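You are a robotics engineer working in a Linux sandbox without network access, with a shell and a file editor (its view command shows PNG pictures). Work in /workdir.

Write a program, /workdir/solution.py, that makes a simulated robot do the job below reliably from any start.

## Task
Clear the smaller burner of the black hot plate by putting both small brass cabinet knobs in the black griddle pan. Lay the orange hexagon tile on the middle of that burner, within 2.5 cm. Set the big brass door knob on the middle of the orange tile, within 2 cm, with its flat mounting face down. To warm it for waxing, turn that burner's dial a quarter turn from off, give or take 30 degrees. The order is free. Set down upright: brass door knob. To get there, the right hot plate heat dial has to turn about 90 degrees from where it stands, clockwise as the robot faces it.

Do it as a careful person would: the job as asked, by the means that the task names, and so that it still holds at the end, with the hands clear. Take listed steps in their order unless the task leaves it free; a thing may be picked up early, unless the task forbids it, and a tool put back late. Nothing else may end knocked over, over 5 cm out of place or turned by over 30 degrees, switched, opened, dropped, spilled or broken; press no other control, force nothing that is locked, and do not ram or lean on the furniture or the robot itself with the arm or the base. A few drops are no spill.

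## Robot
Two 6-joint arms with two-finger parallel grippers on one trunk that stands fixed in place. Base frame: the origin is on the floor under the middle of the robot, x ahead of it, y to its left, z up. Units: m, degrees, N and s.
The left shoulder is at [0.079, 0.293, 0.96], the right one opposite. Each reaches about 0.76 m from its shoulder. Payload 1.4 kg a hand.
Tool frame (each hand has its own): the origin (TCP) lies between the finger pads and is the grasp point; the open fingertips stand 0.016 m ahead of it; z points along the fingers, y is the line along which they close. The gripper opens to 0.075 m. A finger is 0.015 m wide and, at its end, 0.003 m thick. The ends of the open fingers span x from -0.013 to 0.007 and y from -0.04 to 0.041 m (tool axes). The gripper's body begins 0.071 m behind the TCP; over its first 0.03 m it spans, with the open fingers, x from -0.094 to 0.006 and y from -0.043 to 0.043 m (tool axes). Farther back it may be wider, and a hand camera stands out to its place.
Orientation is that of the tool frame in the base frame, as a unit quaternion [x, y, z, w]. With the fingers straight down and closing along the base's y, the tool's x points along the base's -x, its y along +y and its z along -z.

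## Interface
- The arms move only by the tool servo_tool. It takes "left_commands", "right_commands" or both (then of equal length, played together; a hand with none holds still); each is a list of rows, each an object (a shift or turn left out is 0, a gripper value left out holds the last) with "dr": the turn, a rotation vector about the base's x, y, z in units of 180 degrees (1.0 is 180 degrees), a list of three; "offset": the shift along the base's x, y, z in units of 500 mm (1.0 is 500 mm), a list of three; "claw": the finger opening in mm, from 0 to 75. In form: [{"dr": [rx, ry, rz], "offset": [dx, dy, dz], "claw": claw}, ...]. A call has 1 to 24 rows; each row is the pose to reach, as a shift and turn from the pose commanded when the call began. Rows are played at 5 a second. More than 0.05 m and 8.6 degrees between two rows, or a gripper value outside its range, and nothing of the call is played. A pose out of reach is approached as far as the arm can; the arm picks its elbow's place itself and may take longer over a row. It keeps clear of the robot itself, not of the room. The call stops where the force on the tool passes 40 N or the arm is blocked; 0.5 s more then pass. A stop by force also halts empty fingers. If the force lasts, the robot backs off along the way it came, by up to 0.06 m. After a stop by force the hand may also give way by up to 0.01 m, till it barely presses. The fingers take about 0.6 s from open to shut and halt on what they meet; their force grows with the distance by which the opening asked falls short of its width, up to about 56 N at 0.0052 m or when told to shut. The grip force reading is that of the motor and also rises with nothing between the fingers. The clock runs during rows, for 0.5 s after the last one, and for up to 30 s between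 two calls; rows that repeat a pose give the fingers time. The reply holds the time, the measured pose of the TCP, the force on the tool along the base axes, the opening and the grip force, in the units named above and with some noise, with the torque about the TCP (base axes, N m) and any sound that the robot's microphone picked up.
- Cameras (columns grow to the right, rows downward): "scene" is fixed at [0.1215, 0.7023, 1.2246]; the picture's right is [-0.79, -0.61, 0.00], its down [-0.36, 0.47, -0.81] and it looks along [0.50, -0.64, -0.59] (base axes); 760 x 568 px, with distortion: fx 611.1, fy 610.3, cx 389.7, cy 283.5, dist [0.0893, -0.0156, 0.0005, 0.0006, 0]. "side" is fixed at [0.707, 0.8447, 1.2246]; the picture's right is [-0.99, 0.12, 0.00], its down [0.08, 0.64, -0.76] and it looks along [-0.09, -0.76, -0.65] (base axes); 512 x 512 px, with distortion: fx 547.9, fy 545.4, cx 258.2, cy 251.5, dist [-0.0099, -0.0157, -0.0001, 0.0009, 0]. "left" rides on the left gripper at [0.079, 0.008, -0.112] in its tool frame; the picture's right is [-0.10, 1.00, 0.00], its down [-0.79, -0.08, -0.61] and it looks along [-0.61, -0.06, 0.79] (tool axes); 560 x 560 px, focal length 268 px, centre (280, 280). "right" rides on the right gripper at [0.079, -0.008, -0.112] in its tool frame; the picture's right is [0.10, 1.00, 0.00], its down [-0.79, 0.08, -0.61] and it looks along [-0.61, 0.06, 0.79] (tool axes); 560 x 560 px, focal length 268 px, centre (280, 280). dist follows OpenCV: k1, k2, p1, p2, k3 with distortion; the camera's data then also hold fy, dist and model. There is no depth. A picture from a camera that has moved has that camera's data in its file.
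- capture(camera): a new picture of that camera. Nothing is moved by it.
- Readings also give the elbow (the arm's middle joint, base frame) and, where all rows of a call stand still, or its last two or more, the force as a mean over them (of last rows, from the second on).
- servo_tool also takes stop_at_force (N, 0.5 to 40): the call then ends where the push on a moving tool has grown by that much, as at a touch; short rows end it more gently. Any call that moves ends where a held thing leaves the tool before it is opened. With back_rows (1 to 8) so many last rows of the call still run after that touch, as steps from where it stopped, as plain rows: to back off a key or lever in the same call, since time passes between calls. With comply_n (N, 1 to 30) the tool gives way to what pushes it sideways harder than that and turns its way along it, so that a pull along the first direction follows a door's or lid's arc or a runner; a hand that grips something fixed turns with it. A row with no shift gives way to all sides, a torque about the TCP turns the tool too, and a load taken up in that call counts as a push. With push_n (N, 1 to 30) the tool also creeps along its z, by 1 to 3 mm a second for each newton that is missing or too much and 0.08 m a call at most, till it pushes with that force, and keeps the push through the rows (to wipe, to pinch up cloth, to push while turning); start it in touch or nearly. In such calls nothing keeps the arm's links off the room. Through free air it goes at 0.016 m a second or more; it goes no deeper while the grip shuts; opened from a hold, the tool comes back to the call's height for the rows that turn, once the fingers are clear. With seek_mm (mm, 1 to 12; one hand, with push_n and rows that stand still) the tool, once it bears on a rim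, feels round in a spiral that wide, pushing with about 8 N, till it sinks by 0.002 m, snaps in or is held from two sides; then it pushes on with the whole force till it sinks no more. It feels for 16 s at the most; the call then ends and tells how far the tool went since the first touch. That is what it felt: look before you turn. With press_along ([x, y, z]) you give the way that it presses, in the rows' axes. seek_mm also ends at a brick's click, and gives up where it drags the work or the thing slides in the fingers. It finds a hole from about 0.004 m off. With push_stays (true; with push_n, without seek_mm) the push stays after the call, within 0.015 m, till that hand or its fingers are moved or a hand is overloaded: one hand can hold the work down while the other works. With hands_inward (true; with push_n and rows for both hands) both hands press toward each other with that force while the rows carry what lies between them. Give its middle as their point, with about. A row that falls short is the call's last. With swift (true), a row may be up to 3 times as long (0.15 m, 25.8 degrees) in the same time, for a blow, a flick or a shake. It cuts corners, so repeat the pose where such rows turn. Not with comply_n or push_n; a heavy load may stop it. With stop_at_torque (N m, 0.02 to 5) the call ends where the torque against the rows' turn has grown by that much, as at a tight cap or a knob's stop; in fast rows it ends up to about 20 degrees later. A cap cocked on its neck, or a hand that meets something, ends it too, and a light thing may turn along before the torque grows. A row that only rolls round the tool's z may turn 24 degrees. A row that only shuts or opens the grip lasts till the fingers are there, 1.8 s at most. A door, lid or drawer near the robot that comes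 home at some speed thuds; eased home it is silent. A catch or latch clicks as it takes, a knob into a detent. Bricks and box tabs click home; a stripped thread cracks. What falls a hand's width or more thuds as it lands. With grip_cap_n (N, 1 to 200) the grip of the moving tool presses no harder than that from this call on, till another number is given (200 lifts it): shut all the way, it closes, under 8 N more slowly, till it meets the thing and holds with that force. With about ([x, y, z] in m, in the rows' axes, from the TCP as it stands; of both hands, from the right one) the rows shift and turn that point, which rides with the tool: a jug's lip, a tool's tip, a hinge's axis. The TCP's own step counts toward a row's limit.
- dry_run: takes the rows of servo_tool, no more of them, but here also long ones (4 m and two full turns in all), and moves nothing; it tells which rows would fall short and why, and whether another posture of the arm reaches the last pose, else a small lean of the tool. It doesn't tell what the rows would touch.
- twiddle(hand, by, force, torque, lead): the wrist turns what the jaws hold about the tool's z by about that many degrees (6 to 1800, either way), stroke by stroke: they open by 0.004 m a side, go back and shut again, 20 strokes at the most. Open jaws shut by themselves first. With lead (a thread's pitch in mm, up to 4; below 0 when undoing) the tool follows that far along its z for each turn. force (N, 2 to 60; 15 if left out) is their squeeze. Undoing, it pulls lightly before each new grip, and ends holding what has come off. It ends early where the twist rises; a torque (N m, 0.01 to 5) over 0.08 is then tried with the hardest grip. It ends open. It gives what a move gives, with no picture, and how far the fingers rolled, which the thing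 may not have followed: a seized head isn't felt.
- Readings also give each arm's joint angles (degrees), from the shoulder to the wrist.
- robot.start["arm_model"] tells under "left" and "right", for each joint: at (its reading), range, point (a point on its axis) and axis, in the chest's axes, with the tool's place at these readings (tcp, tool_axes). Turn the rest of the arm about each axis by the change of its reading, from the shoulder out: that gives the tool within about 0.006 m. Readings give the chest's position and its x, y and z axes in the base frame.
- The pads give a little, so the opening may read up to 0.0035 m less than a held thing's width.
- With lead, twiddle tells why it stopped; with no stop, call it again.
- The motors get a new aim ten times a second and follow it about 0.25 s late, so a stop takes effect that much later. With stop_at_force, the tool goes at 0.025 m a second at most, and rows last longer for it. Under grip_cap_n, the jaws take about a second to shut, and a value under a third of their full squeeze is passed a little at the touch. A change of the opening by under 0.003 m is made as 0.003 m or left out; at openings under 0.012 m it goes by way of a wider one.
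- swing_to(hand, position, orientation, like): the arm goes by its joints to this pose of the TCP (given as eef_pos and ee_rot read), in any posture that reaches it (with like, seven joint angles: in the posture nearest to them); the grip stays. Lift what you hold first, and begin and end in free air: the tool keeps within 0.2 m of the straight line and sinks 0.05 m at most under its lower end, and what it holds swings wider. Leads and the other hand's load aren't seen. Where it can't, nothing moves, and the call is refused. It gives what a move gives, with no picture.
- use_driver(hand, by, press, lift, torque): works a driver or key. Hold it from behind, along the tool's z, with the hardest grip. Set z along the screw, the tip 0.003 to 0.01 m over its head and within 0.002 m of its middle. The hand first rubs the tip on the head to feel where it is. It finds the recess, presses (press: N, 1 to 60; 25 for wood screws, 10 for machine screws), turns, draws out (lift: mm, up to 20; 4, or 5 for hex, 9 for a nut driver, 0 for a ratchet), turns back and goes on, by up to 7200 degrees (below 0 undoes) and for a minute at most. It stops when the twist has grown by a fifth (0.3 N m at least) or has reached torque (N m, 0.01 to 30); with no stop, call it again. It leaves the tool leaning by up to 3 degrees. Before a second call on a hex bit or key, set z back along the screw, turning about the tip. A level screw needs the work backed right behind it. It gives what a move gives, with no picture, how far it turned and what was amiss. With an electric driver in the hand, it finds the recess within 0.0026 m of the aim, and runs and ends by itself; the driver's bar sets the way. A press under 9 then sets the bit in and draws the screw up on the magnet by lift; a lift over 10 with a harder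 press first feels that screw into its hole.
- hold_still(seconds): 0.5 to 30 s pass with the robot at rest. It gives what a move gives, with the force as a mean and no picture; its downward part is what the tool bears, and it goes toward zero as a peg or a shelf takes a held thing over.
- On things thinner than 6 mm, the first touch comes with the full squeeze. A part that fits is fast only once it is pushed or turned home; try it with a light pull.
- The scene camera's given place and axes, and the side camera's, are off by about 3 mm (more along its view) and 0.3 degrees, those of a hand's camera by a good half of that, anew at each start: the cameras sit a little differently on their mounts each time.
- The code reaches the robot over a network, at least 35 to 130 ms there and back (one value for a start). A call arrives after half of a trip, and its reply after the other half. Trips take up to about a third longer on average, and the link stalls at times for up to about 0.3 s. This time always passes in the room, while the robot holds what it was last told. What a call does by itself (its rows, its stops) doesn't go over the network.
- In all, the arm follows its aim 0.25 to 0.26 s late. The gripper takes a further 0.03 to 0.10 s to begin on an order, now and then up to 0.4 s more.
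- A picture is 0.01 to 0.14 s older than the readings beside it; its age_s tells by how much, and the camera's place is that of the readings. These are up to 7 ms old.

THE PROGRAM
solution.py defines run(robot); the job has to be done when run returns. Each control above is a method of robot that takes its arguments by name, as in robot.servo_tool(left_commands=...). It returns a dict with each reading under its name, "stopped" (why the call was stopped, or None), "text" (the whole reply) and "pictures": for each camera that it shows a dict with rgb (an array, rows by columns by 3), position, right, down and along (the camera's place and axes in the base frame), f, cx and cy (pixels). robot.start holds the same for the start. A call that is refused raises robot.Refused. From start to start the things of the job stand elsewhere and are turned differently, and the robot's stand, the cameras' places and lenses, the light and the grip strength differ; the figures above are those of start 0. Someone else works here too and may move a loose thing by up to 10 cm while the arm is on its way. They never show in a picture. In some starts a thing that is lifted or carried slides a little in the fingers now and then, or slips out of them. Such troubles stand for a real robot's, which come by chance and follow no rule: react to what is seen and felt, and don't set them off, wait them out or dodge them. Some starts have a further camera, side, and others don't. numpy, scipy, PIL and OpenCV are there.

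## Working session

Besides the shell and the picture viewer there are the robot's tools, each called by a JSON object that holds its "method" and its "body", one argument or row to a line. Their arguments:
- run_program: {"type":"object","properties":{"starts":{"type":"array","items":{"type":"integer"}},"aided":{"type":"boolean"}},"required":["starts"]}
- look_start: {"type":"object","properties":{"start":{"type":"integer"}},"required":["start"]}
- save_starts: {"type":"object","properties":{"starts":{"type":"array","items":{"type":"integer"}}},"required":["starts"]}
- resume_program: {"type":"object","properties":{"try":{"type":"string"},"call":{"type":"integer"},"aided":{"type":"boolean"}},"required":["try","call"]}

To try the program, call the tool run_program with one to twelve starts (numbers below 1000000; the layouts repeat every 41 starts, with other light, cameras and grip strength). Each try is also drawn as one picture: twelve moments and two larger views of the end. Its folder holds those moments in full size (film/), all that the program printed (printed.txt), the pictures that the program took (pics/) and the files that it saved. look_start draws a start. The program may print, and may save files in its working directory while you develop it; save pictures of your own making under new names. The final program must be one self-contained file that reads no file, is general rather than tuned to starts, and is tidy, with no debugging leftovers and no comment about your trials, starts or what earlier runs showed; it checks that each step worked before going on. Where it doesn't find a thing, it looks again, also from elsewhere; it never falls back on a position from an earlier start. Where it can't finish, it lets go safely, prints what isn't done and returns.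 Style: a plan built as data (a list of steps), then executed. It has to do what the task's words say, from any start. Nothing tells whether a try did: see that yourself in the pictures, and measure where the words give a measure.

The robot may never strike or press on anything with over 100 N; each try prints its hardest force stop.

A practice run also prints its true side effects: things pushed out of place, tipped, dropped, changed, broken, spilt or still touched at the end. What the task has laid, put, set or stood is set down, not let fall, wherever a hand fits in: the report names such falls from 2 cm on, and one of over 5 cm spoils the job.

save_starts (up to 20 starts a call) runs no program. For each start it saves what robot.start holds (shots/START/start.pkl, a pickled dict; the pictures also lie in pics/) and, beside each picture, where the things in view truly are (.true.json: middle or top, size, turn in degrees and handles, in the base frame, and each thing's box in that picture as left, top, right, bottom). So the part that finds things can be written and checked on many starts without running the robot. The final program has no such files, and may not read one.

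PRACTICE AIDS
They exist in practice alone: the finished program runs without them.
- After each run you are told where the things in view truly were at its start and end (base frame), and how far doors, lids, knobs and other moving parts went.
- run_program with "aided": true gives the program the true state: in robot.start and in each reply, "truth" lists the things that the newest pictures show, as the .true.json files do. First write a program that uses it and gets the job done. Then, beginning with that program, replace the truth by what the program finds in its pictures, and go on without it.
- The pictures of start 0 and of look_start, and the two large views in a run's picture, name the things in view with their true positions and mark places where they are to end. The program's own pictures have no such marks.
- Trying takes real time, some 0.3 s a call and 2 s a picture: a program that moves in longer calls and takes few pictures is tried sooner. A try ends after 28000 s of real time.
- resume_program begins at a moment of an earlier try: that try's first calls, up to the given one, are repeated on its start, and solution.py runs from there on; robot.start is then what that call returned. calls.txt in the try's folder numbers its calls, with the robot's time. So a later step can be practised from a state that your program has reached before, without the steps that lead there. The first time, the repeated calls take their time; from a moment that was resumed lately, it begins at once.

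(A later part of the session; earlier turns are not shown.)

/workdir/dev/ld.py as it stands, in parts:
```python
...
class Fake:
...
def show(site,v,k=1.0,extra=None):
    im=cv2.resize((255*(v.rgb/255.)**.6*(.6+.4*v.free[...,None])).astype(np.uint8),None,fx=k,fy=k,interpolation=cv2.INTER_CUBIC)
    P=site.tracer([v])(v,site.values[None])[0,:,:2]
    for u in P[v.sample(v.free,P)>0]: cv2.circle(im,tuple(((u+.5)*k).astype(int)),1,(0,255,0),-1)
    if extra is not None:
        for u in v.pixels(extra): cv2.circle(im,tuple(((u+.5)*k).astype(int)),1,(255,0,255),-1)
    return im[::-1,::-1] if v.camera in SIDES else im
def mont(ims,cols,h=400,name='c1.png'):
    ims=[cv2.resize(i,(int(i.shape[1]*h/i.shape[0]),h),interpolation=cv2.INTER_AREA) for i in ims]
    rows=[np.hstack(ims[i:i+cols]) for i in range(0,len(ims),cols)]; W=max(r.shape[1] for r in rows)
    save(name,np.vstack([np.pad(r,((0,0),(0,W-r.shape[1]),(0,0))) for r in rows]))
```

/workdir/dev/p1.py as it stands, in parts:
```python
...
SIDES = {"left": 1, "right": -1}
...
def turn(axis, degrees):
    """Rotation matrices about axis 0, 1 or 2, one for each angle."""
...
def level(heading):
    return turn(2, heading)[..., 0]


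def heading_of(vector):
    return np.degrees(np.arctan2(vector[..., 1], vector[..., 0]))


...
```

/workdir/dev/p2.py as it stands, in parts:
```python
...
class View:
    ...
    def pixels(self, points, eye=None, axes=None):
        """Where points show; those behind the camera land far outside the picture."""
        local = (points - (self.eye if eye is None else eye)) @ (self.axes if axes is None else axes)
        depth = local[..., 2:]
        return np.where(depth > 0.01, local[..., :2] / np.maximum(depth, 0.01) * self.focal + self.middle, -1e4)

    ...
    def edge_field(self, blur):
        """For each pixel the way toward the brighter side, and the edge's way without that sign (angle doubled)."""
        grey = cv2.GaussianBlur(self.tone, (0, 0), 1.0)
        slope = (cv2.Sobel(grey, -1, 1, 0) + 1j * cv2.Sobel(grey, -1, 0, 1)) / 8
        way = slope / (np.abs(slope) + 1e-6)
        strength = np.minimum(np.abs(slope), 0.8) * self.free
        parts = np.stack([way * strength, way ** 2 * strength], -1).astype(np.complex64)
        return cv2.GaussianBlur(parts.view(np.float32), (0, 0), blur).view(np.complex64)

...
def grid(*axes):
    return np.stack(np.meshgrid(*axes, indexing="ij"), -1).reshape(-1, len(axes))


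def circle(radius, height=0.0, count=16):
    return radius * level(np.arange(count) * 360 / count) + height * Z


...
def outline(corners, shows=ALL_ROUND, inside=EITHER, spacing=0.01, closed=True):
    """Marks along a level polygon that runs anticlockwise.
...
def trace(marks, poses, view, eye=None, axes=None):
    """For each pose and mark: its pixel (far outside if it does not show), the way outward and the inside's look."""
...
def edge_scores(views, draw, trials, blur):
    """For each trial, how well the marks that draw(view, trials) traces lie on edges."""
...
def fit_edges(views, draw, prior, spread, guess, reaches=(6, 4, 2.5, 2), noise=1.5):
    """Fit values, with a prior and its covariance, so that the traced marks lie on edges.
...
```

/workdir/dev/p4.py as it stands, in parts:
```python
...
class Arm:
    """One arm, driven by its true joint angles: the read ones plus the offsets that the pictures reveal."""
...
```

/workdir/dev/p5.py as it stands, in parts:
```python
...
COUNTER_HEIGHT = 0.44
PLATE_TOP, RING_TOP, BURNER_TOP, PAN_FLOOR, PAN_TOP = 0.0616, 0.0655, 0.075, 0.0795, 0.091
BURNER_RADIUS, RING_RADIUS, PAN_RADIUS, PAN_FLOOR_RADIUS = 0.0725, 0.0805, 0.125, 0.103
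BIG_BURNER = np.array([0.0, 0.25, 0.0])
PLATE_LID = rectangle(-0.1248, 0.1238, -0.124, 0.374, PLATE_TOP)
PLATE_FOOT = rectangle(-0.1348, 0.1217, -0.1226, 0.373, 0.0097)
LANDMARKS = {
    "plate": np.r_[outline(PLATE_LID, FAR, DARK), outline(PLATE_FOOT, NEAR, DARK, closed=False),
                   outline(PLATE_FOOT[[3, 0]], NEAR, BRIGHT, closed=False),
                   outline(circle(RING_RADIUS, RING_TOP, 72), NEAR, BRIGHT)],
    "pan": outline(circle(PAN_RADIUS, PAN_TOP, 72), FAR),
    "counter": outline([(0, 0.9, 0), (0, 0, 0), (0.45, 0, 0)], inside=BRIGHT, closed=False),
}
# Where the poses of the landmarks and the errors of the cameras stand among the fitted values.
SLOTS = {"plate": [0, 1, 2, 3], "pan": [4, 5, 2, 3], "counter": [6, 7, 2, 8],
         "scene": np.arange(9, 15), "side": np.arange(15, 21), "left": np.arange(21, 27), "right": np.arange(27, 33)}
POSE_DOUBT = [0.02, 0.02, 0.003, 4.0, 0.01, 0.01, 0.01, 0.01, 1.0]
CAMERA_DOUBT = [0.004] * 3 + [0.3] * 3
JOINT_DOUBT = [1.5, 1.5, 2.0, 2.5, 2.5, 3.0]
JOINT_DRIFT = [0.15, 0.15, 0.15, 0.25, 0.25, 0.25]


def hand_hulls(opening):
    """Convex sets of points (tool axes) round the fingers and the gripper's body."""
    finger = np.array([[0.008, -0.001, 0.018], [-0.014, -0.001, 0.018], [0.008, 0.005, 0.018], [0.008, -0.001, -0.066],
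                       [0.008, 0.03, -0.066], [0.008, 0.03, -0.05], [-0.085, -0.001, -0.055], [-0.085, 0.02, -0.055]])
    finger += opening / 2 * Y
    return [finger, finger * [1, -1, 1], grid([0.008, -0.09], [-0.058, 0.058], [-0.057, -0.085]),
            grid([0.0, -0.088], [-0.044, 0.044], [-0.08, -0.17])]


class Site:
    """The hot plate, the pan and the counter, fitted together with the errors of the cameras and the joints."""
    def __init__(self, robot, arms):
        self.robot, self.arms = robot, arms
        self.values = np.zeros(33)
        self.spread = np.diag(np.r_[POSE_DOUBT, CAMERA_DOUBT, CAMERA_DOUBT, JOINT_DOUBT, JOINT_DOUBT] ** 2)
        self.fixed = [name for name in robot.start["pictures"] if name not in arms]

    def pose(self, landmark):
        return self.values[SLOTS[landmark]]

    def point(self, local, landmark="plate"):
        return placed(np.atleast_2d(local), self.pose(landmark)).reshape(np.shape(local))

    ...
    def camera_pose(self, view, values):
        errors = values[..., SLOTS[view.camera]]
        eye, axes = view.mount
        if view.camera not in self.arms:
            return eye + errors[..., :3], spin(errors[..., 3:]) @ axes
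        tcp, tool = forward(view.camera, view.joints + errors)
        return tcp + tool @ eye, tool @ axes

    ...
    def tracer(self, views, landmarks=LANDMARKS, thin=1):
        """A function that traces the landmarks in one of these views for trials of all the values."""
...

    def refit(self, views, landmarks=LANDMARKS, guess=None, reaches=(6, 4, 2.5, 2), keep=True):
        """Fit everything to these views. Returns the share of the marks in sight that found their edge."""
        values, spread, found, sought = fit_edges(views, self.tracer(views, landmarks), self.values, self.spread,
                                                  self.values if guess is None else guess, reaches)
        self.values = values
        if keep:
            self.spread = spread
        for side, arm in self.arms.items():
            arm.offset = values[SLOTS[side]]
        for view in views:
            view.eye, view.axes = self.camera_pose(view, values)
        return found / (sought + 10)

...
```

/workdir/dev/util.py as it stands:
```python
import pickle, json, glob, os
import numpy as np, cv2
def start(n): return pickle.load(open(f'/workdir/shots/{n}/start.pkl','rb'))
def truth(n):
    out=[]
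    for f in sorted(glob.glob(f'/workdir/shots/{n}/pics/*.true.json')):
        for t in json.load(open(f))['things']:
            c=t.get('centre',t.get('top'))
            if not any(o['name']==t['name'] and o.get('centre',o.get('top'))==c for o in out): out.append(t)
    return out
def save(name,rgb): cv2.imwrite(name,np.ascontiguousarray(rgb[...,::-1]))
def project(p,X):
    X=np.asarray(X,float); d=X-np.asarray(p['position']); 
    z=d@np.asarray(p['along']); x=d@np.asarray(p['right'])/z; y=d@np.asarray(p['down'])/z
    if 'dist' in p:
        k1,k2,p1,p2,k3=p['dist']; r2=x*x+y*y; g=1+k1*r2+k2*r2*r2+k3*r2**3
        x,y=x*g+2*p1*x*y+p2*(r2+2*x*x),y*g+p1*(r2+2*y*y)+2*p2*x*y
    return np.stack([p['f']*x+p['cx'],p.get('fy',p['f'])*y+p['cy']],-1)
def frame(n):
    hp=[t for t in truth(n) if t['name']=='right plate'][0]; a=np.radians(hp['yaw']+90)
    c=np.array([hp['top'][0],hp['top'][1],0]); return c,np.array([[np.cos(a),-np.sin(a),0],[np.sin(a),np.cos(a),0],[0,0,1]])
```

```bash
cd /workdir/dev; python - <<'E'
s=open('p5.py').read()
i=s.index('LANDMARKS = {'); j=s.index('def hand_hulls')
s=s[:i]+'''LANDMARKS = {
    "plate": np.r_[outline(PLATE_LID, FAR, DARK), outline(PLATE_FOOT, NEAR, DARK, closed=False),
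                   outline(PLATE_FOOT[[3, 0]], NEAR, BRIGHT, closed=False),
                   outline(circle(RING_RADIUS, RING_TOP, 72), NEAR, BRIGHT)],
    "pan": np.r_[outline(circle(PAN_RADIUS, PAN_TOP, 72), FAR), outline(circle(PAN_RADIUS, PAN_TOP, 36), NEAR, BRIGHT, 1)],
    "counter": outline([0.9 * Y, 0 * Y], inside=BRIGHT, closed=False),
    "counter's end": outline([0 * X, 0.45 * X], inside=BRIGHT, closed=False),
}
# Where the poses of the landmarks and the errors of the cameras and joints stand among the fitted values.
SLOTS = {"plate": [0, 1, 2, 3], "pan": [4, 5, 2, 3], "counter": [6, 7, 2, 8], "counter's end": [6, 7, 2, 8],
         "scene": np.arange(9, 15), "side": np.arange(15, 21), "left": np.arange(21, 27), "right": np.arange(27, 33)}
POSE_DOUBT = [0.015, 0.015, 0.003, 3.0, 0.01, 0.01, 0.01, 0.01, 1.0]
CAMERA_DOUBT = [0.004] * 3 + [0.3] * 3
JOINT_DOUBT = [1.5, 1.5, 2.0, 2.5, 2.5, 3.0]
JOINT_DRIFT = [0.15, 0.15, 0.15, 0.25, 0.25, 0.25]
FIRST_SPREAD = np.diag(np.r_[POSE_DOUBT, CAMERA_DOUBT, CAMERA_DOUBT, JOINT_DOUBT, JOINT_DOUBT] ** 2)


'''+s[j:]
s=s.replace("self.spread = np.diag(np.r_[POSE_DOUBT, CAMERA_DOUBT, CAMERA_DOUBT, JOINT_DOUBT, JOINT_DOUBT] ** 2)","self.spread = FIRST_SPREAD.copy()")
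i=s.index('    def refit(')
s=s[:i]+'''    def adopt(self, values, spread, views):
        self.values, self.spread = values, spread
        for side, arm in self.arms.items():
            arm.offset = values[SLOTS[side]]
        for view in views:
            view.eye, view.axes = self.camera_pose(view, values)

    def align(self, view, landmarks):
        """Search as widely as the doubt goes for the values that explain a picture, then fit them.

        Returns the share of the marks in sight that found their edge.
        """
        draw, sketch = self.tracer([view], landmarks), self.tracer([view], landmarks, thin=3)
        random, root = np.random.default_rng(0), np.linalg.cholesky(self.spread)
        steps = np.zeros((1, len(self.values)))
        for blur, width in ((10, 1.0), (5, 0.4), (2.5, 0.2), (1.2, 0.1)):
            steps = steps[random.integers(len(steps), size=3000)] + width * random.normal(size=(3000, len(self.values)))
            steps = steps[np.argsort(-edge_scores([view], sketch, self.values + steps @ root.T, blur))[:60]]
        fits = [fit_edges([view], draw, self.values, self.spread, self.values + root @ step, (4, 3, 2, 2)) for step in steps[::6]]
        values, spread, found, sought = max(fits, key=lambda fit: fit[2])
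        self.adopt(values, spread, [view])
        return found / (sought + 10)

    def refit(self, views, landmarks):
        """Fit all values afresh to these views."""
        prior = np.where(np.arange(len(self.values)) < len(POSE_DOUBT), self.values, 0)
        self.adopt(*fit_edges(views, self.tracer(views, landmarks), prior, FIRST_SPREAD, self.values, (4, 3, 2))[:2], views)

    def search(self, views, landmark, places):
        """Put a landmark at that one of these places in the hot plate's frame where its outline shows best."""
        poses = np.c_[self.point(places), np.full(len(places), self.pose("plate")[3])]
        scores = edge_scores(views, lambda view, trials: trace(LANDMARKS[landmark], trials, view), poses, 1.5)
        self.values[SLOTS[landmark]] = poses[scores.argmax()]

    def find_plate(self, views):
        body = np.r_[outline(PLATE_LID, FAR, DARK, 0.04), outline(PLATE_FOOT, NEAR, DARK, 0.04)]
        rings = np.r_[outline(circle(BURNER_RADIUS, BURNER_TOP, 12), spacing=1),
                      outline(circle(PAN_RADIUS, PAN_TOP) + BIG_BURNER, spacing=1)]
        poses = grid(np.arange(0.3, 0.85, 0.015), np.arange(-0.65, 0.5, 0.015), [COUNTER_HEIGHT], np.arange(-60, 61, 4))
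        scores = edge_scores(views, lambda view, trials: trace(body, trials, view), poses, 5)
        best = np.argsort(-scores)[:3000]
        scores = scores[best] + edge_scores(views, lambda view, trials: trace(rings, trials, view), poses[best], 4)
        self.values[SLOTS["plate"]] = poses[best[scores.argmax()]]

    def survey(self):
        """Find the landmarks and the joints' offsets from scratch. Returns the worst share of edges found."""
        self.values, self.spread = np.zeros(len(FIRST_SPREAD)), FIRST_SPREAD
        fixed, hands = [self.view(camera) for camera in self.fixed], [self.view(side) for side in self.arms]
        self.find_plate(fixed)
        shares = [self.align(view, ["plate"]) for view in fixed]
        self.search(fixed, "pan", BIG_BURNER + grid(*[np.arange(-0.06, 0.061, 0.003)] * 2, [0]))
        self.search(fixed, "counter", grid(np.arange(-0.45, -0.14, 0.002), [-0.3], [0]))
        self.refit(fixed, ["plate", "pan", "counter"])
        shares += [self.align(view, ["plate", "pan", "counter"]) for view in hands]
        front = (self.pose("counter") - self.pose("plate"))[:3] @ level(self.pose("plate")[3])
        self.search(hands, "counter's end", grid([front], np.arange(-0.8, -0.2, 0.002), [0]))
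        self.refit(fixed + hands, LANDMARKS)
        return shares,fixed,hands

    def update(self, view):
        """Let a new picture of a hand's camera correct that arm's joint offsets, which drift as it moves."""
        slots = SLOTS[view.camera]
        self.spread[slots, slots] += np.square(JOINT_DRIFT)
        values, spread, found, sought = fit_edges([view], self.tracer([view]), self.values, self.spread, self.values)
        self.adopt(values, spread, [view])
        return found / (sought + 10)
'''
open('p5.py','w').write(s)
E
cat > t7.py <<'E'
from ld import *
ims=[]; use=sys.argv[1]=='2'; E=[]
for n in eval(sys.argv[2]):
    r=Fake(n,use); arms={s:Arm(r,s) for s in SIDES}; S=Site(r,arms); c,R=frame(n); t0=time.time()
    sh,V,H=S.survey()
    e0=(S.pose('plate')-[*c[:2],.44,heading_of(R[:,0])])*[1e3,1e3,1e3,1]
    loc=lambda k:(turn(2,-S.pose('plate')[3])@(S.pose(k)-S.pose('plate'))[:3])[:2]*1e3
    rel=lambda: np.r_[loc('pan')-[-20,240],loc('counter')-[-239.6,-415],(S.pose('counter')-S.pose('plate'))[3]]
    E.append(np.r_[e0,rel()])
    if np.abs(E[-1][4:]).max()>3 or min(sh)<.55:
        print(n,e0,rel(),(np.array(sh)*100).astype(int),arms['left'].offset,arms['right'].offset,'%.1f'%(time.time()-t0))
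        ims+=[show(S,v) for v in V[:1]+H]
print('median abs',np.median(np.abs(E),0),'mean',np.median(E,0))
if ims: mont(ims[:12],3,420,'c%s.png'%sys.argv[1])
E
export OMP_NUM_THREADS=1; (python t7.py 2 "range(60)" > o2.txt & python t7.py 1 "range(60)" > o1.txt; wait); cat o2.txt; echo; cat o1.txt
```

```text
4 [ 1.3 -3.3  3.  -0. ] [ 0.1 -0.4  0.4  0.7 -0. ] [35 65 65 73] [ 0.4  0.4 -0.7  1.7  0.2  1.2] [ 0.3 -0.6  0.4 -0.1  0.2 -3.6] 6.7
5 [-0.5 -0.9  4.6 -0.1] [-0.  -0.6  0.6 -0.3  0. ] [32 34 72 66] [ 0.5 -0.8  1.2 -0.8  1.3  0.7] [-0.6 -0.2 -0.4  2.5 -1.3 -0.7] 5.8
7 [-2.2 -0.3  2.  -0.2] [ 0.1 -0.9  0.4 -3.   0. ] [36 70 70 66] [ 2.  -0.1  0.2  0.1  2.  -2.3] [-2.   1.3  1.4 -0.3  2.1 -4.1] 6.4
8 [-11.1  -2.  -10.3   0.2] [ 1.5  0.7 -1.3 -1.6 -0.2] [58 52 77 72] [-0.6  0.4  2.2 -1.  -1.   0.4] [-0.4  1.1  0.6  1.6 -2.2  0.8] 6.7
10 [-1.3 -3.6 -3.4 -0.1] [ 0.5 -0.1 -0.7 -3.2 -0.1] [70 68 76 68] [ 0.2  1.  -0.5  0.6 -0.1  4. ] [-0.7 -1.1  1.4 -0.5 -0.2 -1.6] 6.5
14 [ 0.6  1.5  0.2 -0. ] [ 0.1 -0.9  0.7  2.1 -0. ] [48 44 58 53] [-0.8  0.2  0.2 -1.1 -2.2 -0.5] [0.6 0.4 0.5 0.6 2.3 0.4] 6.8
15 [-2.1 -1.1 -0.4  0.1] [ 0.2 -0.7 -0.8 -0.9 -0.1] [66 58 71 54] [-0.8  0.5 -0.3  0.2 -0.5  1.9] [-0.   1.2 -1.1  2.8  1.1 -4.1] 7.0
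19 [ 1.9 -1.6 -6.1  0. ] [ 0.4  0.1 -0.5 -2.  -0. ] [70 42 71 70] [ 0.1  1.  -0.2 -1.   0.1  0.5] [-0.6 -1.2  1.7 -2.  -0.2  2.7] 5.9
20 [ 3.1 -1.  -0.5  5.2] [ 23.4   1.3 -14.7 -52.1  -1.3] [23 28 51 47] [ 1.5 -1.3  1.1 -0.7  1.4  2.2] [-1.9  0.4  0.5  0.4  2.  -5.6] 6.8
22 [ 3.4  0.9 -0.8  0.2] [ 0.9  0.2  0.3 -0.7  0. ] [67 51 69 69] [ 0.5  0.6 -0.7  0.9 -1.3 -1.7] [ 0.2 -0.7  0.6 -2.5  0.1 -0.3] 6.7
23 [ 1.7 -3.  -0.3  0.1] [ 0.  -0.1  0.7  0.1  0. ] [51 72 70 71] [ 0.1 -0.9  2.  -3.1  1.6  0.2] [ 0.4 -0.1  0.3 -1.3  1.4 -0.8] 6.6
24 [-7.5 -1.6 -4.5 -0.1] [-0.4 -0.3  0.  -0.3  0.1] [34 66 70 66] [ 0.5  2.  -0.9  3.8 -0.2 -2.1] [0.  0.4 0.4 1.2 1.8 0.6] 6.5
26 [ 1.2  2.4  2.8 -0. ] [ 0.1 -0.7  0.6  2.2 -0. ] [54 72 68 72] [-1.  -2.1  2.  -1.9 -2.6 -3.7] [ 0.7  0.4 -0.7  0.6  1.5  3.1] 6.6
27 [-3.4 -4.5 -0.1 -0.1] [ 0.3  0.3  0.5  0.2 -0. ] [43 52 68 72] [ 0.7  0.3 -0.1  1.3  1.5  1.1] [ 0.  -0.4  0.3  0.6  0.9  1.8] 6.5
28 [ 3.4 -1.2  3.  -0. ] [ -0.1  -0.2  -0.2 144.5  -0. ] [69 45 66 73] [-0.4 -0.4  0.1 -2.3  1.   0.3] [-0.8 -1.7  1.  -1.3 -0.4  3. ] 6.4
29 [-2.   0.1  1.7 -0.1] [-0.1 -1.   0.9 -2.5  0.1] [71 45 70 53] [ 0.   0.1 -0.5  1.4 -0.2  3.9] [-2.   0.1  0.4 -2.8  0.9 -1.4] 6.1
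31 [-0.5 -1.4  1.9  0. ] [ 0.  -0.5  0.5  0.3  0. ] [51 57 68 72] [-0.7 -0.5  0.5 -1.2 -0.8 -0.8] [ 0.1  1.  -0.9  2.6 -1.2 -2.1] 5.3
33 [-1.5 -0.2 -2.3  0. ] [ 0.4 -0.6  1.  -3.9  0.1] [41 78 72 55] [ 0.7  0.4 -0.2  1.8 -0.3  0.7] [-2.2 -0.   0.8 -2.4  1.6  2.2] 6.2
34 [ 1.9 -1.5  2.4 -0. ] [ 0.2 -0.1  1.3 -0.5  0.1] [66 45 74 63] [-1.5 -0.4  0.   1.2 -1.7 -0.4] [ 1.3 -1.3  0.7 -1.5  1.4 -2.7] 6.3
37 [ 6.7 -0.2  0.4  0.1] [ 0.6 -0.6  0.7  1.2 -0. ] [48 70 65 55] [ 0.3 -1.7  1.7 -2.2  0.7 -0.8] [-0.1 -0.2  0.6 -3.8  0.8 -0.1] 6.4
40 [3.2 0.7 1.4 0.1] [-0.  -0.6  0.3  0.5  0. ] [46 47 70 61] [-0.9 -1.2  1.5 -3.8 -0.4  0.1] [ 0.9 -0.6  0.6 -1.8  1.8  0.9] 6.1
41 [3.1 3.  3.2 0.1] [-0.2 -0.9  0.8  2.   0. ] [50 73 71 67] [ 0.  -1.3  1.4 -2.5  1.   3. ] [ 0.   0.1  0.2 -1.   0.5  3.1] 6.2
42 [-1.  -1.3 -1.7  0.1] [ 0.5 -0.2  0.3  1.2  0. ] [42 57 83 70] [-0.  -0.2  0.5 -0.6  0.3  0.5] [-0.1 -0.8  1.2 -1.8 -0.2  1.6] 6.1
45 [-1.6  4.   3.9 -0.1] [-0.1 -0.6  0.7  1.4  0. ] [47 68 77 74] [ 1.4  0.5 -0.2  1.6  0.1  1.8] [ 1.2 -0.2  0.1 -0.4  0.1 -2.5] 6.2
46 [-3.  -0.6  0.2  0. ] [ 0.3 -0.3  0.3  1.4 -0. ] [69 48 71 77] [-0.  -0.8  1.  -0.8  0.9  0.1] [-0.3  0.6 -0.5  2.1 -1.4 -0.4] 6.3
50 [ 0.3 -3.7 -1.1 -0. ] [ 0.1  0.1 -0.2 -0.6 -0. ] [39 51 76 66] [ 0.5 -0.6  0.5  0.   1.5 -0.4] [ 0.3  0.6 -0.5  1.5  1.5 -0.7] 5.3
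54 [ 1.7 -1.1  1.1 -0.2] [ 1.1 -0.6  0.4  0.8 -0. ] [27 23 52 57] [-1.4 -0.8  0.5 -1.7 -2.7 -0.8] [-1.3 -0.2  0.1  0.7 -1.1  4.3] 5.3
55 [-2.5 -3.2 -3.2 -0. ] [ 0.1  0.1 -0.5 -1.2 -0. ] [28 55 72 59] [-0.5  0.2  1.  -1.5 -1.4 -0.4] [ 0.3  1.6 -1.2  1.8  2.3 -0. ] 5.5
56 [-4.3 -0.6 -2.6 -0. ] [ 0.8 -0.1  0.1  1.4 -0. ] [77 49 75 71] [-0.4  0.1  0.7 -0.1 -0.4  2.5] [ 0.5  1.6 -0.8  2.2  0.9 -3.3] 5.6
58 [ 7.4 -2.1  0.3 -0.1] [ 0.1 -0.5  0.8  2.6 -0. ] [28 33 57 71] [-0.5 -1.8  2.3 -3.9 -0.  -4.9] [ 0.  -0.6  0.8 -2.5  0.3  1.1] 5.6
59 [-2.2 -0.6  0.3 -0.2] [ 0.2 -0.2  0.5  1.1 -0. ] [32 59 72 70] [-0.5 -1.4  1.7 -1.8 -0.5 -0.6] [-0.   1.7 -1.5  1.6 -0.4 -4.3] 5.7
median abs [2.2 1.3 1.6 0.1 0.3 0.4 0.4 1.  0. ] mean [-0.1 -0.8  0.3 -0.   0.3 -0.2  0.3  0.3 -0. ]

2 [-4.4 -1.4 -0.9 -0.1] [ 0.1 -0.4  0.8  1.6  0. ] [54 76 73] [ 0.2  0.5 -0.   0.6  0.2  1.6] [-0.1  0.3  0.6  0.5 -1.  -0.4] 4.3
4 [ 2.8 -6.7  1.2  0. ] [ 0.1 -0.5  0.2  0.1 -0.1] [35 60 58] [ 0.   0.8 -0.8  1.3  0.2  0.8] [-0.  -0.5  0.3 -0.4  0.4 -4.1] 4.1
5 [4.3 2.8 3.2 2.6] [  9.8   0.6 -15.3   7.9  -1.8] [32 54 47] [ 1.  -0.1 -0.2  0.2  1.3  0.6] [-0.5 -0.4  0.9  0.4 -1.1 -1.4] 4.1
7 [-3.  -0.9  0.5 -0.1] [ 0.6 -0.9 -0.1 -8.1 -0. ] [36 65 57] [ 2.4 -0.2  0.7 -0.3  2.5 -2. ] [-1.4  0.3  1.3  1.1  2.6 -3.5] 4.1
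8 [-6.2  2.  -3.3 -0.1] [ 0.9 -0.3  0.2  3.3 -0.1] [58 78 73] [-0.2  0.3  1.   0.4 -1.5  1. ] [-0.2  1.4  0.4  1.2 -2.8  1.2] 3.6
14 [2.1 0.1 1.  0.1] [ 0.1 -0.8  0.4  1.8 -0. ] [48 60 56] [-1.   0.3 -0.2 -0.8 -2.1 -0.7] [0.4 0.4 0.2 0.8 2.3 0. ] 4.2
15 [-2.9 -0.7  0.8  0. ] [ 0.  -0.8 -0.6 -0.9 -0. ] [66 71 54] [-0.8  0.3 -0.2  0.4 -0.6  1.9] [ 0.   0.9 -1.   3.1  1.  -4. ] 4.4
19 [ 2.5 -6.  -6.1  0.1] [-0.1  0.3 -0.7 -3.7 -0. ] [70 67 68] [-0.4  1.1 -0.5 -0.9  0.2  0. ] [-1.1 -1.4  1.6 -1.6 -0.1  2.1] 4.2
20 [ 0.9  2.1 -1.5  4.4] [ 20.4   1.2 -13.6  -7.5   0.1] [27 59 52] [-1.1 -0.3  0.9 -0.2 -0.7 -1.6] [-0.7 -1.3  0.6  3.   2.6 -4.7] 4.2
23 [ 4.9 -4.5 -0.7  0.3] [-0.1 -0.1  0.5 -0.1  0. ] [51 72 71] [-0.  -0.4  1.1 -2.9  1.6 -0.3] [ 0.1  0.3 -0.4 -1.2  1.4 -1.3] 4.3
24 [-9.6 -4.8 -7.8  0.4] [ 0.2 -0.4 -2.2 -0.6 -0.2] [34 65 59] [ 0.2  2.1 -0.4  3.3  0.  -2.8] [-0.2  0.2  1.2  0.8  1.9  0.1] 4.5
26 [ 1.9  1.3  2.2 -0.1] [ 0.2 -1.   0.7  2.3  0. ] [54 68 72] [-1.1 -1.8  1.7 -1.9 -2.6 -3.8] [ 0.5  0.5 -0.7  0.5  1.5  3. ] 4.4
27 [ 1.7 -0.6 -1.8  3.7] [18.6  0.4 -9.3  0.2 -0.8] [28 52 45] [-0.4 -0.4  0.1  2.   1.5 -3. ] [-1.2 -0.  -0.7  0.6  1.3 -2.3] 4.6
28 [ 5.8  1.2  1.8 -0.1] [  0.   -0.4   0.1 144.6  -0. ] [69 65 74] [-0.1 -0.4  0.3 -2.5  1.   0.6] [-0.4 -1.2  0.7 -1.5 -0.4  3.4] 4.3
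32 [-8.5  3.1 -0.6  0.1] [ 0.  -1.1  1.2  3.9  0.1] [60 76 68] [-0.   0.6  0.7  0.6 -0.   2.8] [0.6 1.3 0.1 1.1 2.5 5. ] 4.1
33 [-1.7  1.  -3.2  0. ] [ 0.1 -0.9  0.6 -7.2  0.1] [40 71 53] [ 1.3  0.1  0.5  1.5 -0.   1.3] [-1.3 -0.4  0.4 -1.5  2.1  3. ] 4.3
37 [ 8.9  0.1  3.1 -0.1] [ 0.1 -1.   1.5  2.1  0.1] [48 66 57] [ 0.3 -1.7  1.1 -1.6  0.6 -0.7] [-0.1 -0.2  0.4 -3.8  0.6 -0. ] 4.3
40 [ 5.6 -0.1  1.9  0.3] [ 0.1 -0.6  0.3  0.5  0. ] [46 71 62] [-1.  -0.9  0.8 -3.5 -0.5 -0.2] [ 0.7 -0.3 -0.1 -1.7  1.8  0.5] 4.2
41 [2.9 1.  2.  0.1] [-0.1 -1.4  1.1  2.1  0. ] [50 72 67] [-0.3 -1.   1.3 -2.7  1.   2.6] [-0.3  0.2  0.3 -1.3  0.4  2.7] 4.2
42 [-0.4 -0.9 -2.1  0.2] [ 0.5 -0.2  0.8  1.5  0.1] [42 82 70] [-0.1 -0.2  0.6 -0.8  0.2  0.3] [-0.2 -0.5  0.9 -1.9 -0.2  1.3] 4.2
45 [-1.4  3.4  3.7 -0. ] [ 0.1 -0.4  0.4  1.4 -0. ] [47 60 58] [ 1.4  0.6 -0.3  1.6  0.1  1.7] [ 1.1 -0.2  0.  -0.4  0.1 -2.6] 4.0
50 [-0.2 -4.4 -1.  -0.1] [ 0.1 -0.   0.  -0.  -0. ] [39 76 66] [ 0.3 -0.5  0.5  0.   1.5 -0.5] [ 0.1  0.6 -0.3  1.3  1.4 -0.8] 4.2
55 [-6.8 -5.1 -2.7  0.1] [ 0.1 -0.2  0.4 -3.   0.6] [28 62 50] [-0.9 -0.1  1.5 -1.5 -1.4 -0.7] [ 0.2  0.9 -0.3  1.7  2.4 -0.2] 4.0
58 [-0.7  0.2 -2.1  3.1] [ 16.8   0.9  -4.9 -11.5   0.1] [28 41 51] [ 1.9  1.5  0.3 -1.1 -1.2 -6.2] [-2.6 -2.8 -0.9  1.8 -0.5 -4.9] 4.2
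59 [-1.  -2.9 -0.9 -0.2] [ 0.5 -0.2 -0.9  0.7 -0.1] [32 63 58] [-0.7 -1.   1.3 -1.9 -0.5 -0.7] [-0.2  1.7 -1.5  1.6 -0.3 -4.5] 3.9
median abs [2.9 2.1 1.7 0.1 0.3 0.4 0.5 1.2 0. ] mean [-0.1 -0.4  0.8 -0.   0.2 -0.3  0.3  0.5 -0. ]
```

```bash
cd /workdir/dev; cat > t8.py <<'E'
from ld import *
ims=[]
for n in (20,5,27,58,55,59):
    r=Fake(n,False); arms={s:Arm(r,s) for s in SIDES}; S=Site(r,arms); c,R=frame(n); h=heading_of(R[:,0])
    v=S.view('scene'); S.find_plate([v]); e=S.values[:4]-[*c[:2],.44,h]; sh=S.align(v,['plate']); print(n,e*[1e3,1e3,1e3,1],sh,(S.values[:4]-[*c[:2],.44,h])*[1e3,1e3,1e3,1])
    P=c+R@[0,.125,.49]; u=v.pixels(P); rr=.33*v.focal[0]/((P-v.eye)@v.axes[:,2]); k=260/rr
    M=np.array([[k,0,260-u[0]*k],[0,k,260-u[1]*k]])
    a=cv2.warpAffine((255*(v.rgb/255.)**.55).astype(np.uint8),M,(520,520),flags=cv2.INTER_CUBIC)
    for p in S.tracer([v],['plate'])(v,S.values[None])[0,:,:2]: cv2.circle(a,tuple((M@[*p,1]).astype(int)),1,(0,255,0),-1)
    ims.append(a)
    S.values[:4]=[*c[:2],.44,h]; f=fit_edges([v],S.tracer([v],['plate']),S.values,FIRST_SPREAD,S.values); print('   from truth',f[2]/(f[3]+10),(f[0][:4]-S.values[:4])*[1e3,1e3,1e3,1])
mont(ims,3,520)
E
python t8.py
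```

```text
20 [-15. -10.   0.   0.] 0.27789230936832543 [-8.1 -3.9  0.8  5.3]
   from truth 0.7001090303808638 [-6.5 -4.4 -0.4 -0.3]
5 [-10.  -5.   0.   4.] 0.3261169179449797 [-5.7 -1.1  1.2  3.7]
   from truth 0.72785593871483 [-5.1  0.7  1.5 -0.1]
27 [ 5. -5.  0.  4.] 0.2863726367096675 [ 0.8 -0.   0.8  4.3]
   from truth 0.7246987316244182 [ 0.8 -7.7 -0.5 -0. ]
58 [-10.  -5.   0.   4.] 0.2890780097074525 [-4.  -5.5  0.1  4.1]
   from truth 0.726086896634273 [-2.8 -4.3  0.3 -0.4]
55 [ -5. -10.   0.   4.] 0.28269914325795154 [-2.6 -3.2 -0.7  2. ]
   from truth 0.24142634466304325 [-6.   6.  -2.6 -0.8]
59 [  5. -15.   0.   4.] 0.32006041598818147 [ 0.3 -0.1 -1.6  1.4]
   from truth 0.32739810323970986 [-0.8  1.2 -0.8  1.4]
```

View /workdir/dev/c1.png

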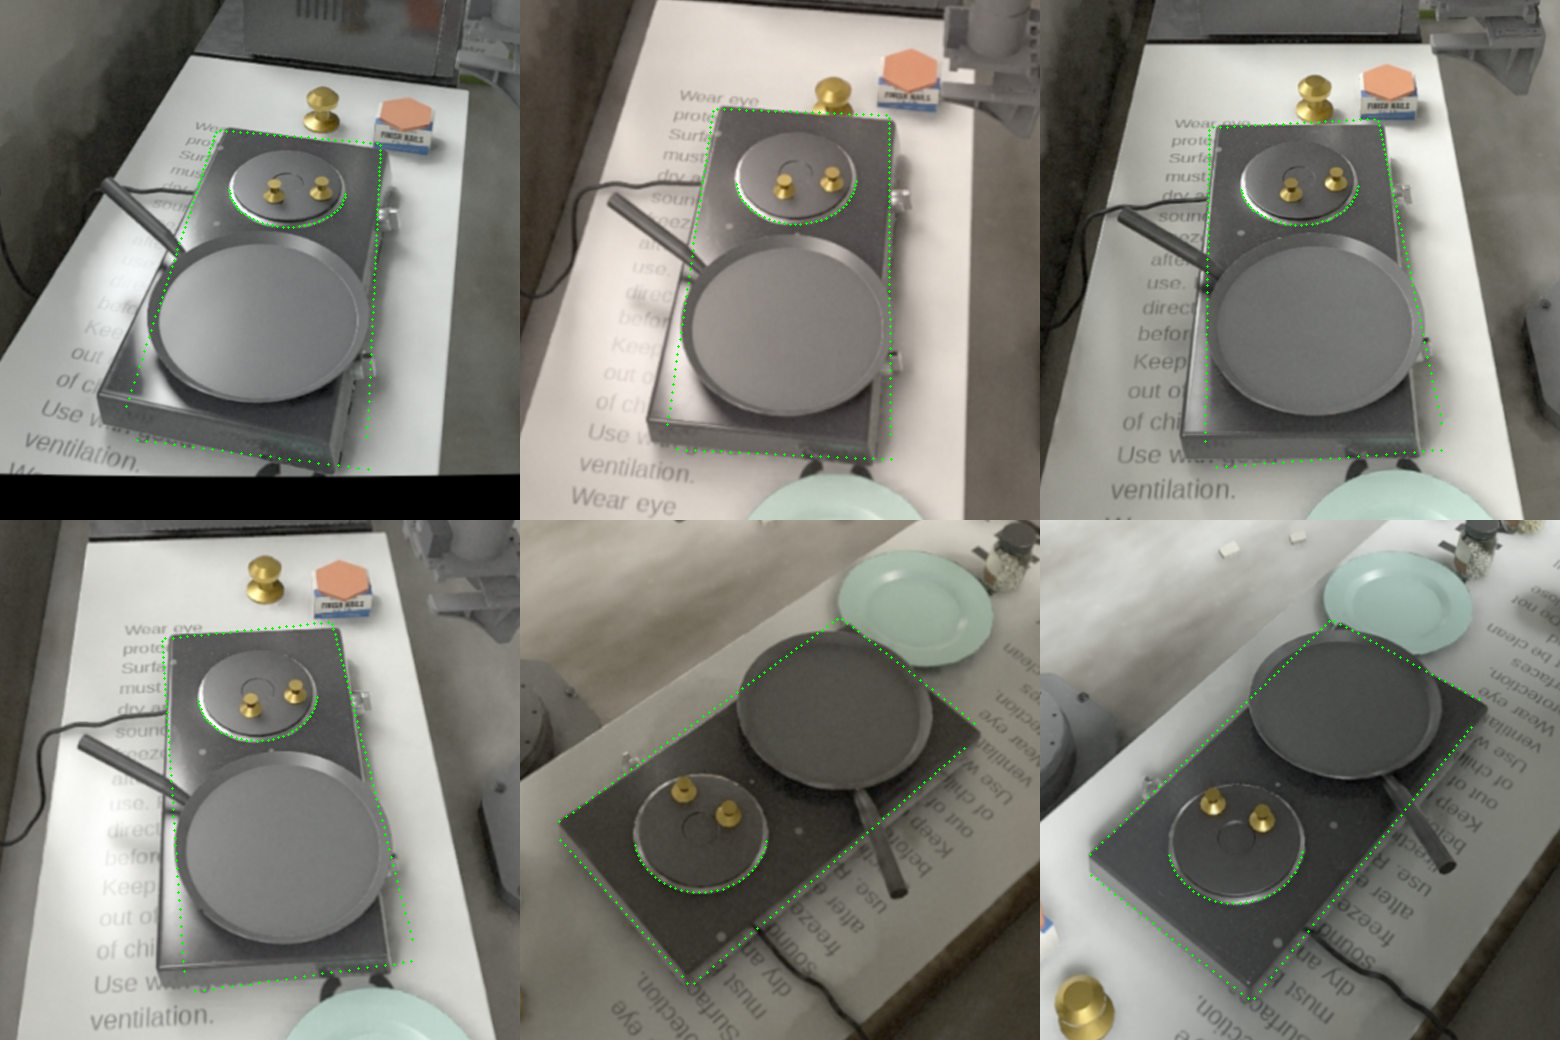

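```bash
cd /workdir/dev; python - <<'E'
s=open('p2.py').read()
s=s.replace('''        strength = np.minimum(np.abs(slope), 0.8) * self.free
''','''        crest = cv2.Canny(np.int16(slope.real * 1000), np.int16(slope.imag * 1000), 60, 120, L2gradient=True) > 0
        strength = np.minimum(np.abs(slope), 0.5) * crest * self.free
''')
open('p2.py','w').write(s)
s=open('p5.py').read()
s=s.replace('''        self.values[SLOTS["plate"]] = poses[best[scores.argmax()]]
''','''        self.values[SLOTS["plate"]] = poses[best[scores.argmax()]]
        self.values[SLOTS["pan"][:2]] = self.point(BIG_BURNER)[:2]
''')
i=s.index("        steps = np.zeros((1, len"); j=s.index("        values, spread, found, sought = max(")
s=s[:i]+'''        steps = np.zeros((1, len(self.values)))
        for blur, width, kept in ((8, 1.0, 400), (4, 0.3, 150), (2.5, 0.15, 60), (1.5, 0.08, 30)):
            steps = steps[random.integers(len(steps), size=5000)] + width * random.normal(size=(5000, len(self.values)))
            steps = steps[np.argsort(-edge_scores([view], sketch, self.values + steps @ root.T, blur))[:kept]]
        fits = [fit_edges([view], draw, self.values, self.spread, self.values + root @ step) for step in steps[::3]]
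'''+s[j:]
open('p5.py','w').write(s)
E
sed -i 's/min(sh)<.55/min(sh)<.45/' t7.py
export OMP_NUM_THREADS=1; (python t7.py 2 "range(60)" > o2.txt & python t7.py 1 "range(60)" > o1.txt; wait); cat o2.txt; echo; cat o1.txt
```

```text
2 [-3.  -1.  -1.2 -0. ] [ 0.2 -0.5  0.7  1.8  0. ] [40 76 76 73] [ 0.3  0.7 -0.2  0.6  0.2  1.6] [-0.1  0.6  0.4  0.4 -1.  -0.5] 7.9
10 [-1.3 -3.6 -3.4 -0.1] [ 0.5 -0.1 -0.7 -3.2 -0.1] [73 74 76 68] [ 0.2  1.  -0.5  0.6 -0.1  4. ] [-0.7 -1.1  1.4 -0.5 -0.2 -1.7] 7.9
17 [ 5.3 -0.4  0.2 -0.2] [ 0.2 -0.   0.4 -0.6  0.1] [44 65 65 60] [ 0.1 -1.7  2.  -4.   0.3 -4.4] [ 0.  -0.7  0.7 -1.6  0.5  1.2] 6.9
23 [ 1.7 -3.  -0.3  0.1] [ 0.  -0.1  0.7  0.1  0. ] [40 77 70 71] [ 0.2 -0.9  2.  -3.1  1.6  0.2] [ 0.4 -0.1  0.3 -1.3  1.4 -0.8] 7.4
24 [-7.4 -1.7 -4.5 -0.1] [-0.4 -0.3 -0.  -0.3  0.1] [37 70 70 66] [ 0.5  2.  -0.9  3.8 -0.2 -2.2] [0.  0.4 0.4 1.2 1.8 0.6] 7.4
26 [ 1.2  2.3  2.4 -0. ] [ 0.1 -0.7  0.6  2.2 -0. ] [40 73 68 72] [-1.  -2.1  2.  -1.9 -2.6 -3.7] [ 0.6  0.5 -0.7  0.6  1.5  3. ] 7.2
28 [ 3.4 -1.3  3.  -0. ] [ -0.1  -0.2  -0.2 144.4  -0. ] [71 50 66 73] [-0.4 -0.4  0.1 -2.3  1.   0.3] [-0.8 -1.7  1.  -1.2 -0.4  3. ] 7.2
33 [-1.9 -0.3 -2.4  0. ] [ 0.4 -0.6  1.  -3.9  0.1] [65 80 71 55] [ 0.7  0.4 -0.1  1.8 -0.3  0.7] [-2.2 -0.   0.7 -2.3  1.6  2.2] 7.5
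47 [-2.5 -5.8 -6.7  0.1] [ 0.5 -0.4 -1.  -4.1 -0.2] [65 75 69 76] [-0.6  0.7  0.4 -1.2 -0.6 -1.7] [-0.3  1.6  0.8 -1.2  1.4 -1.4] 7.6
57 [ 2.3 -0.1 -0.4  0. ] [ 0.2  0.3 -0.6  0.  -0.1] [43 70 66 69] [-0.1 -0.6  0.7 -2.  -0.5  1.1] [ 1.   0.5 -0.4 -0.1  2.   0. ] 7.0
59 [-2.2 -0.6  0.3 -0.2] [ 0.2 -0.2  0.5  1.1 -0. ] [35 61 72 70] [-0.5 -1.4  1.7 -1.8 -0.5 -0.6] [-0.   1.7 -1.5  1.6 -0.4 -4.3] 7.3
median abs [2.2 1.4 1.7 0.1 0.3 0.4 0.4 1.  0. ] mean [-0.5 -0.7  0.2 -0.   0.2 -0.3  0.2  0.4 -0. ]

4 [ 2.7 -7.   1.1  0. ] [ 0.1 -0.4  0.2  0.  -0.1] [38 60 58] [-0.   0.9 -0.8  1.3  0.2  0.8] [-0.1 -0.5  0.4 -0.3  0.4 -4.1] 5.2
7 [-4.  -0.4 -2.5 -0. ] [ 0.9 -0.7 -0.7 -8.5 -0.1] [47 62 60] [ 2.5 -0.   1.2 -0.9  2.5 -1.8] [-1.3  0.5  1.4  0.9  2.6 -3.4] 5.1
8 [-6.3  1.8 -3.4 -0.1] [ 0.9 -0.3  0.1  3.1 -0.1] [65 78 73] [-0.2  0.3  1.   0.4 -1.5  1. ] [-0.2  1.4  0.3  1.3 -2.8  1.1] 5.3
17 [ 5.6  0.7 -0.4 -0.4] [ 0.2 -0.2  1.2 -0.7  0.1] [44 64 58] [ 0.4 -1.6  2.  -4.1  0.3 -4. ] [ 0.1 -0.6  0.7 -1.8  0.4  1.4] 5.2
19 [ 2.5 -6.  -6.1  0.1] [-0.1  0.3 -0.7 -3.7 -0. ] [73 66 68] [-0.4  1.1 -0.5 -0.9  0.2  0. ] [-1.1 -1.4  1.6 -1.6 -0.1  2.1] 5.2
23 [ 5.7 -4.8 -1.2  0.4] [-0.  -0.1  0.5 -0.1  0. ] [40 64 59] [-0.1 -0.2  0.9 -2.9  1.6 -0.4] [ 0.   0.5 -0.6 -1.2  1.4 -1.5] 4.3
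24 [-9.6 -4.6 -7.7  0.4] [ 0.2 -0.4 -2.1 -0.6 -0.2] [36 65 60] [ 0.2  2.1 -0.4  3.3  0.  -2.7] [-0.2  0.2  1.2  0.8  1.9  0.2] 4.4
26 [1.5 0.6 1.5 0.1] [ 0.3 -0.9  0.6  1.8 -0. ] [40 56 52] [-1.2 -1.8  1.8 -2.  -2.6 -4. ] [ 0.4  0.5 -0.6  0.4  1.5  2.7] 4.8
28 [ 5.8  1.3  1.8 -0.1] [  0.   -0.4   0.1 144.6  -0. ] [72 65 74] [-0.1 -0.4  0.3 -2.5  1.   0.6] [-0.4 -1.2  0.7 -1.5 -0.4  3.4] 4.9
32 [-8.6  2.8 -0.8  0.1] [ 0.  -1.1  1.2  3.7  0.1] [63 76 68] [-0.   0.6  0.7  0.6  0.   2.8] [0.6 1.3 0.1 1.1 2.5 5. ] 5.1
33 [-2.   1.3 -3.  -0. ] [ 0.1 -0.9  0.6 -6.7  0.1] [65 73 56] [ 1.2  0.   0.5  1.5 -0.   1.3] [-1.4 -0.4  0.5 -1.6  2.1  3.1] 4.9
47 [ -4.3 -12.6  -9.8  -0. ] [  1.4   1.1  -2.7 -22.1  -0.3] [65 66 77] [ 0.2 -0.   1.3 -1.7  0.8 -0.3] [-1.   1.2  1.1 -0.8  1.5 -1.9] 4.8
55 [-14.6  10.1  -2.9   0.3] [ 8.7 -5.3  6.  14.5 -0.2] [47 52 46] [-1.3  1.   0.7 -1.2 -2.7 -1.4] [-0.4  1.6  1.3 -1.   1.1 -1. ] 5.2
57 [ 1.5 -3.8 -1.2 -0.1] [-0.1  0.4 -0.3 -0.8 -0. ] [43 60 60] [-0.5 -0.4  0.6 -2.1 -0.5  0.8] [ 0.6  0.3 -0.2 -0.   2.1 -0.3] 5.0
59 [-1.  -3.1 -1.  -0.1] [ 0.5 -0.2 -0.9  0.6 -0.1] [34 63 58] [-0.7 -1.   1.3 -1.9 -0.5 -0.7] [-0.2  1.7 -1.5  1.6 -0.3 -4.5] 4.9
median abs [2.9 2.1 1.4 0.1 0.2 0.4 0.5 1.  0. ] mean [-0.4 -0.8  0.3 -0.   0.2 -0.4  0.3  0.6 -0. ]
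```

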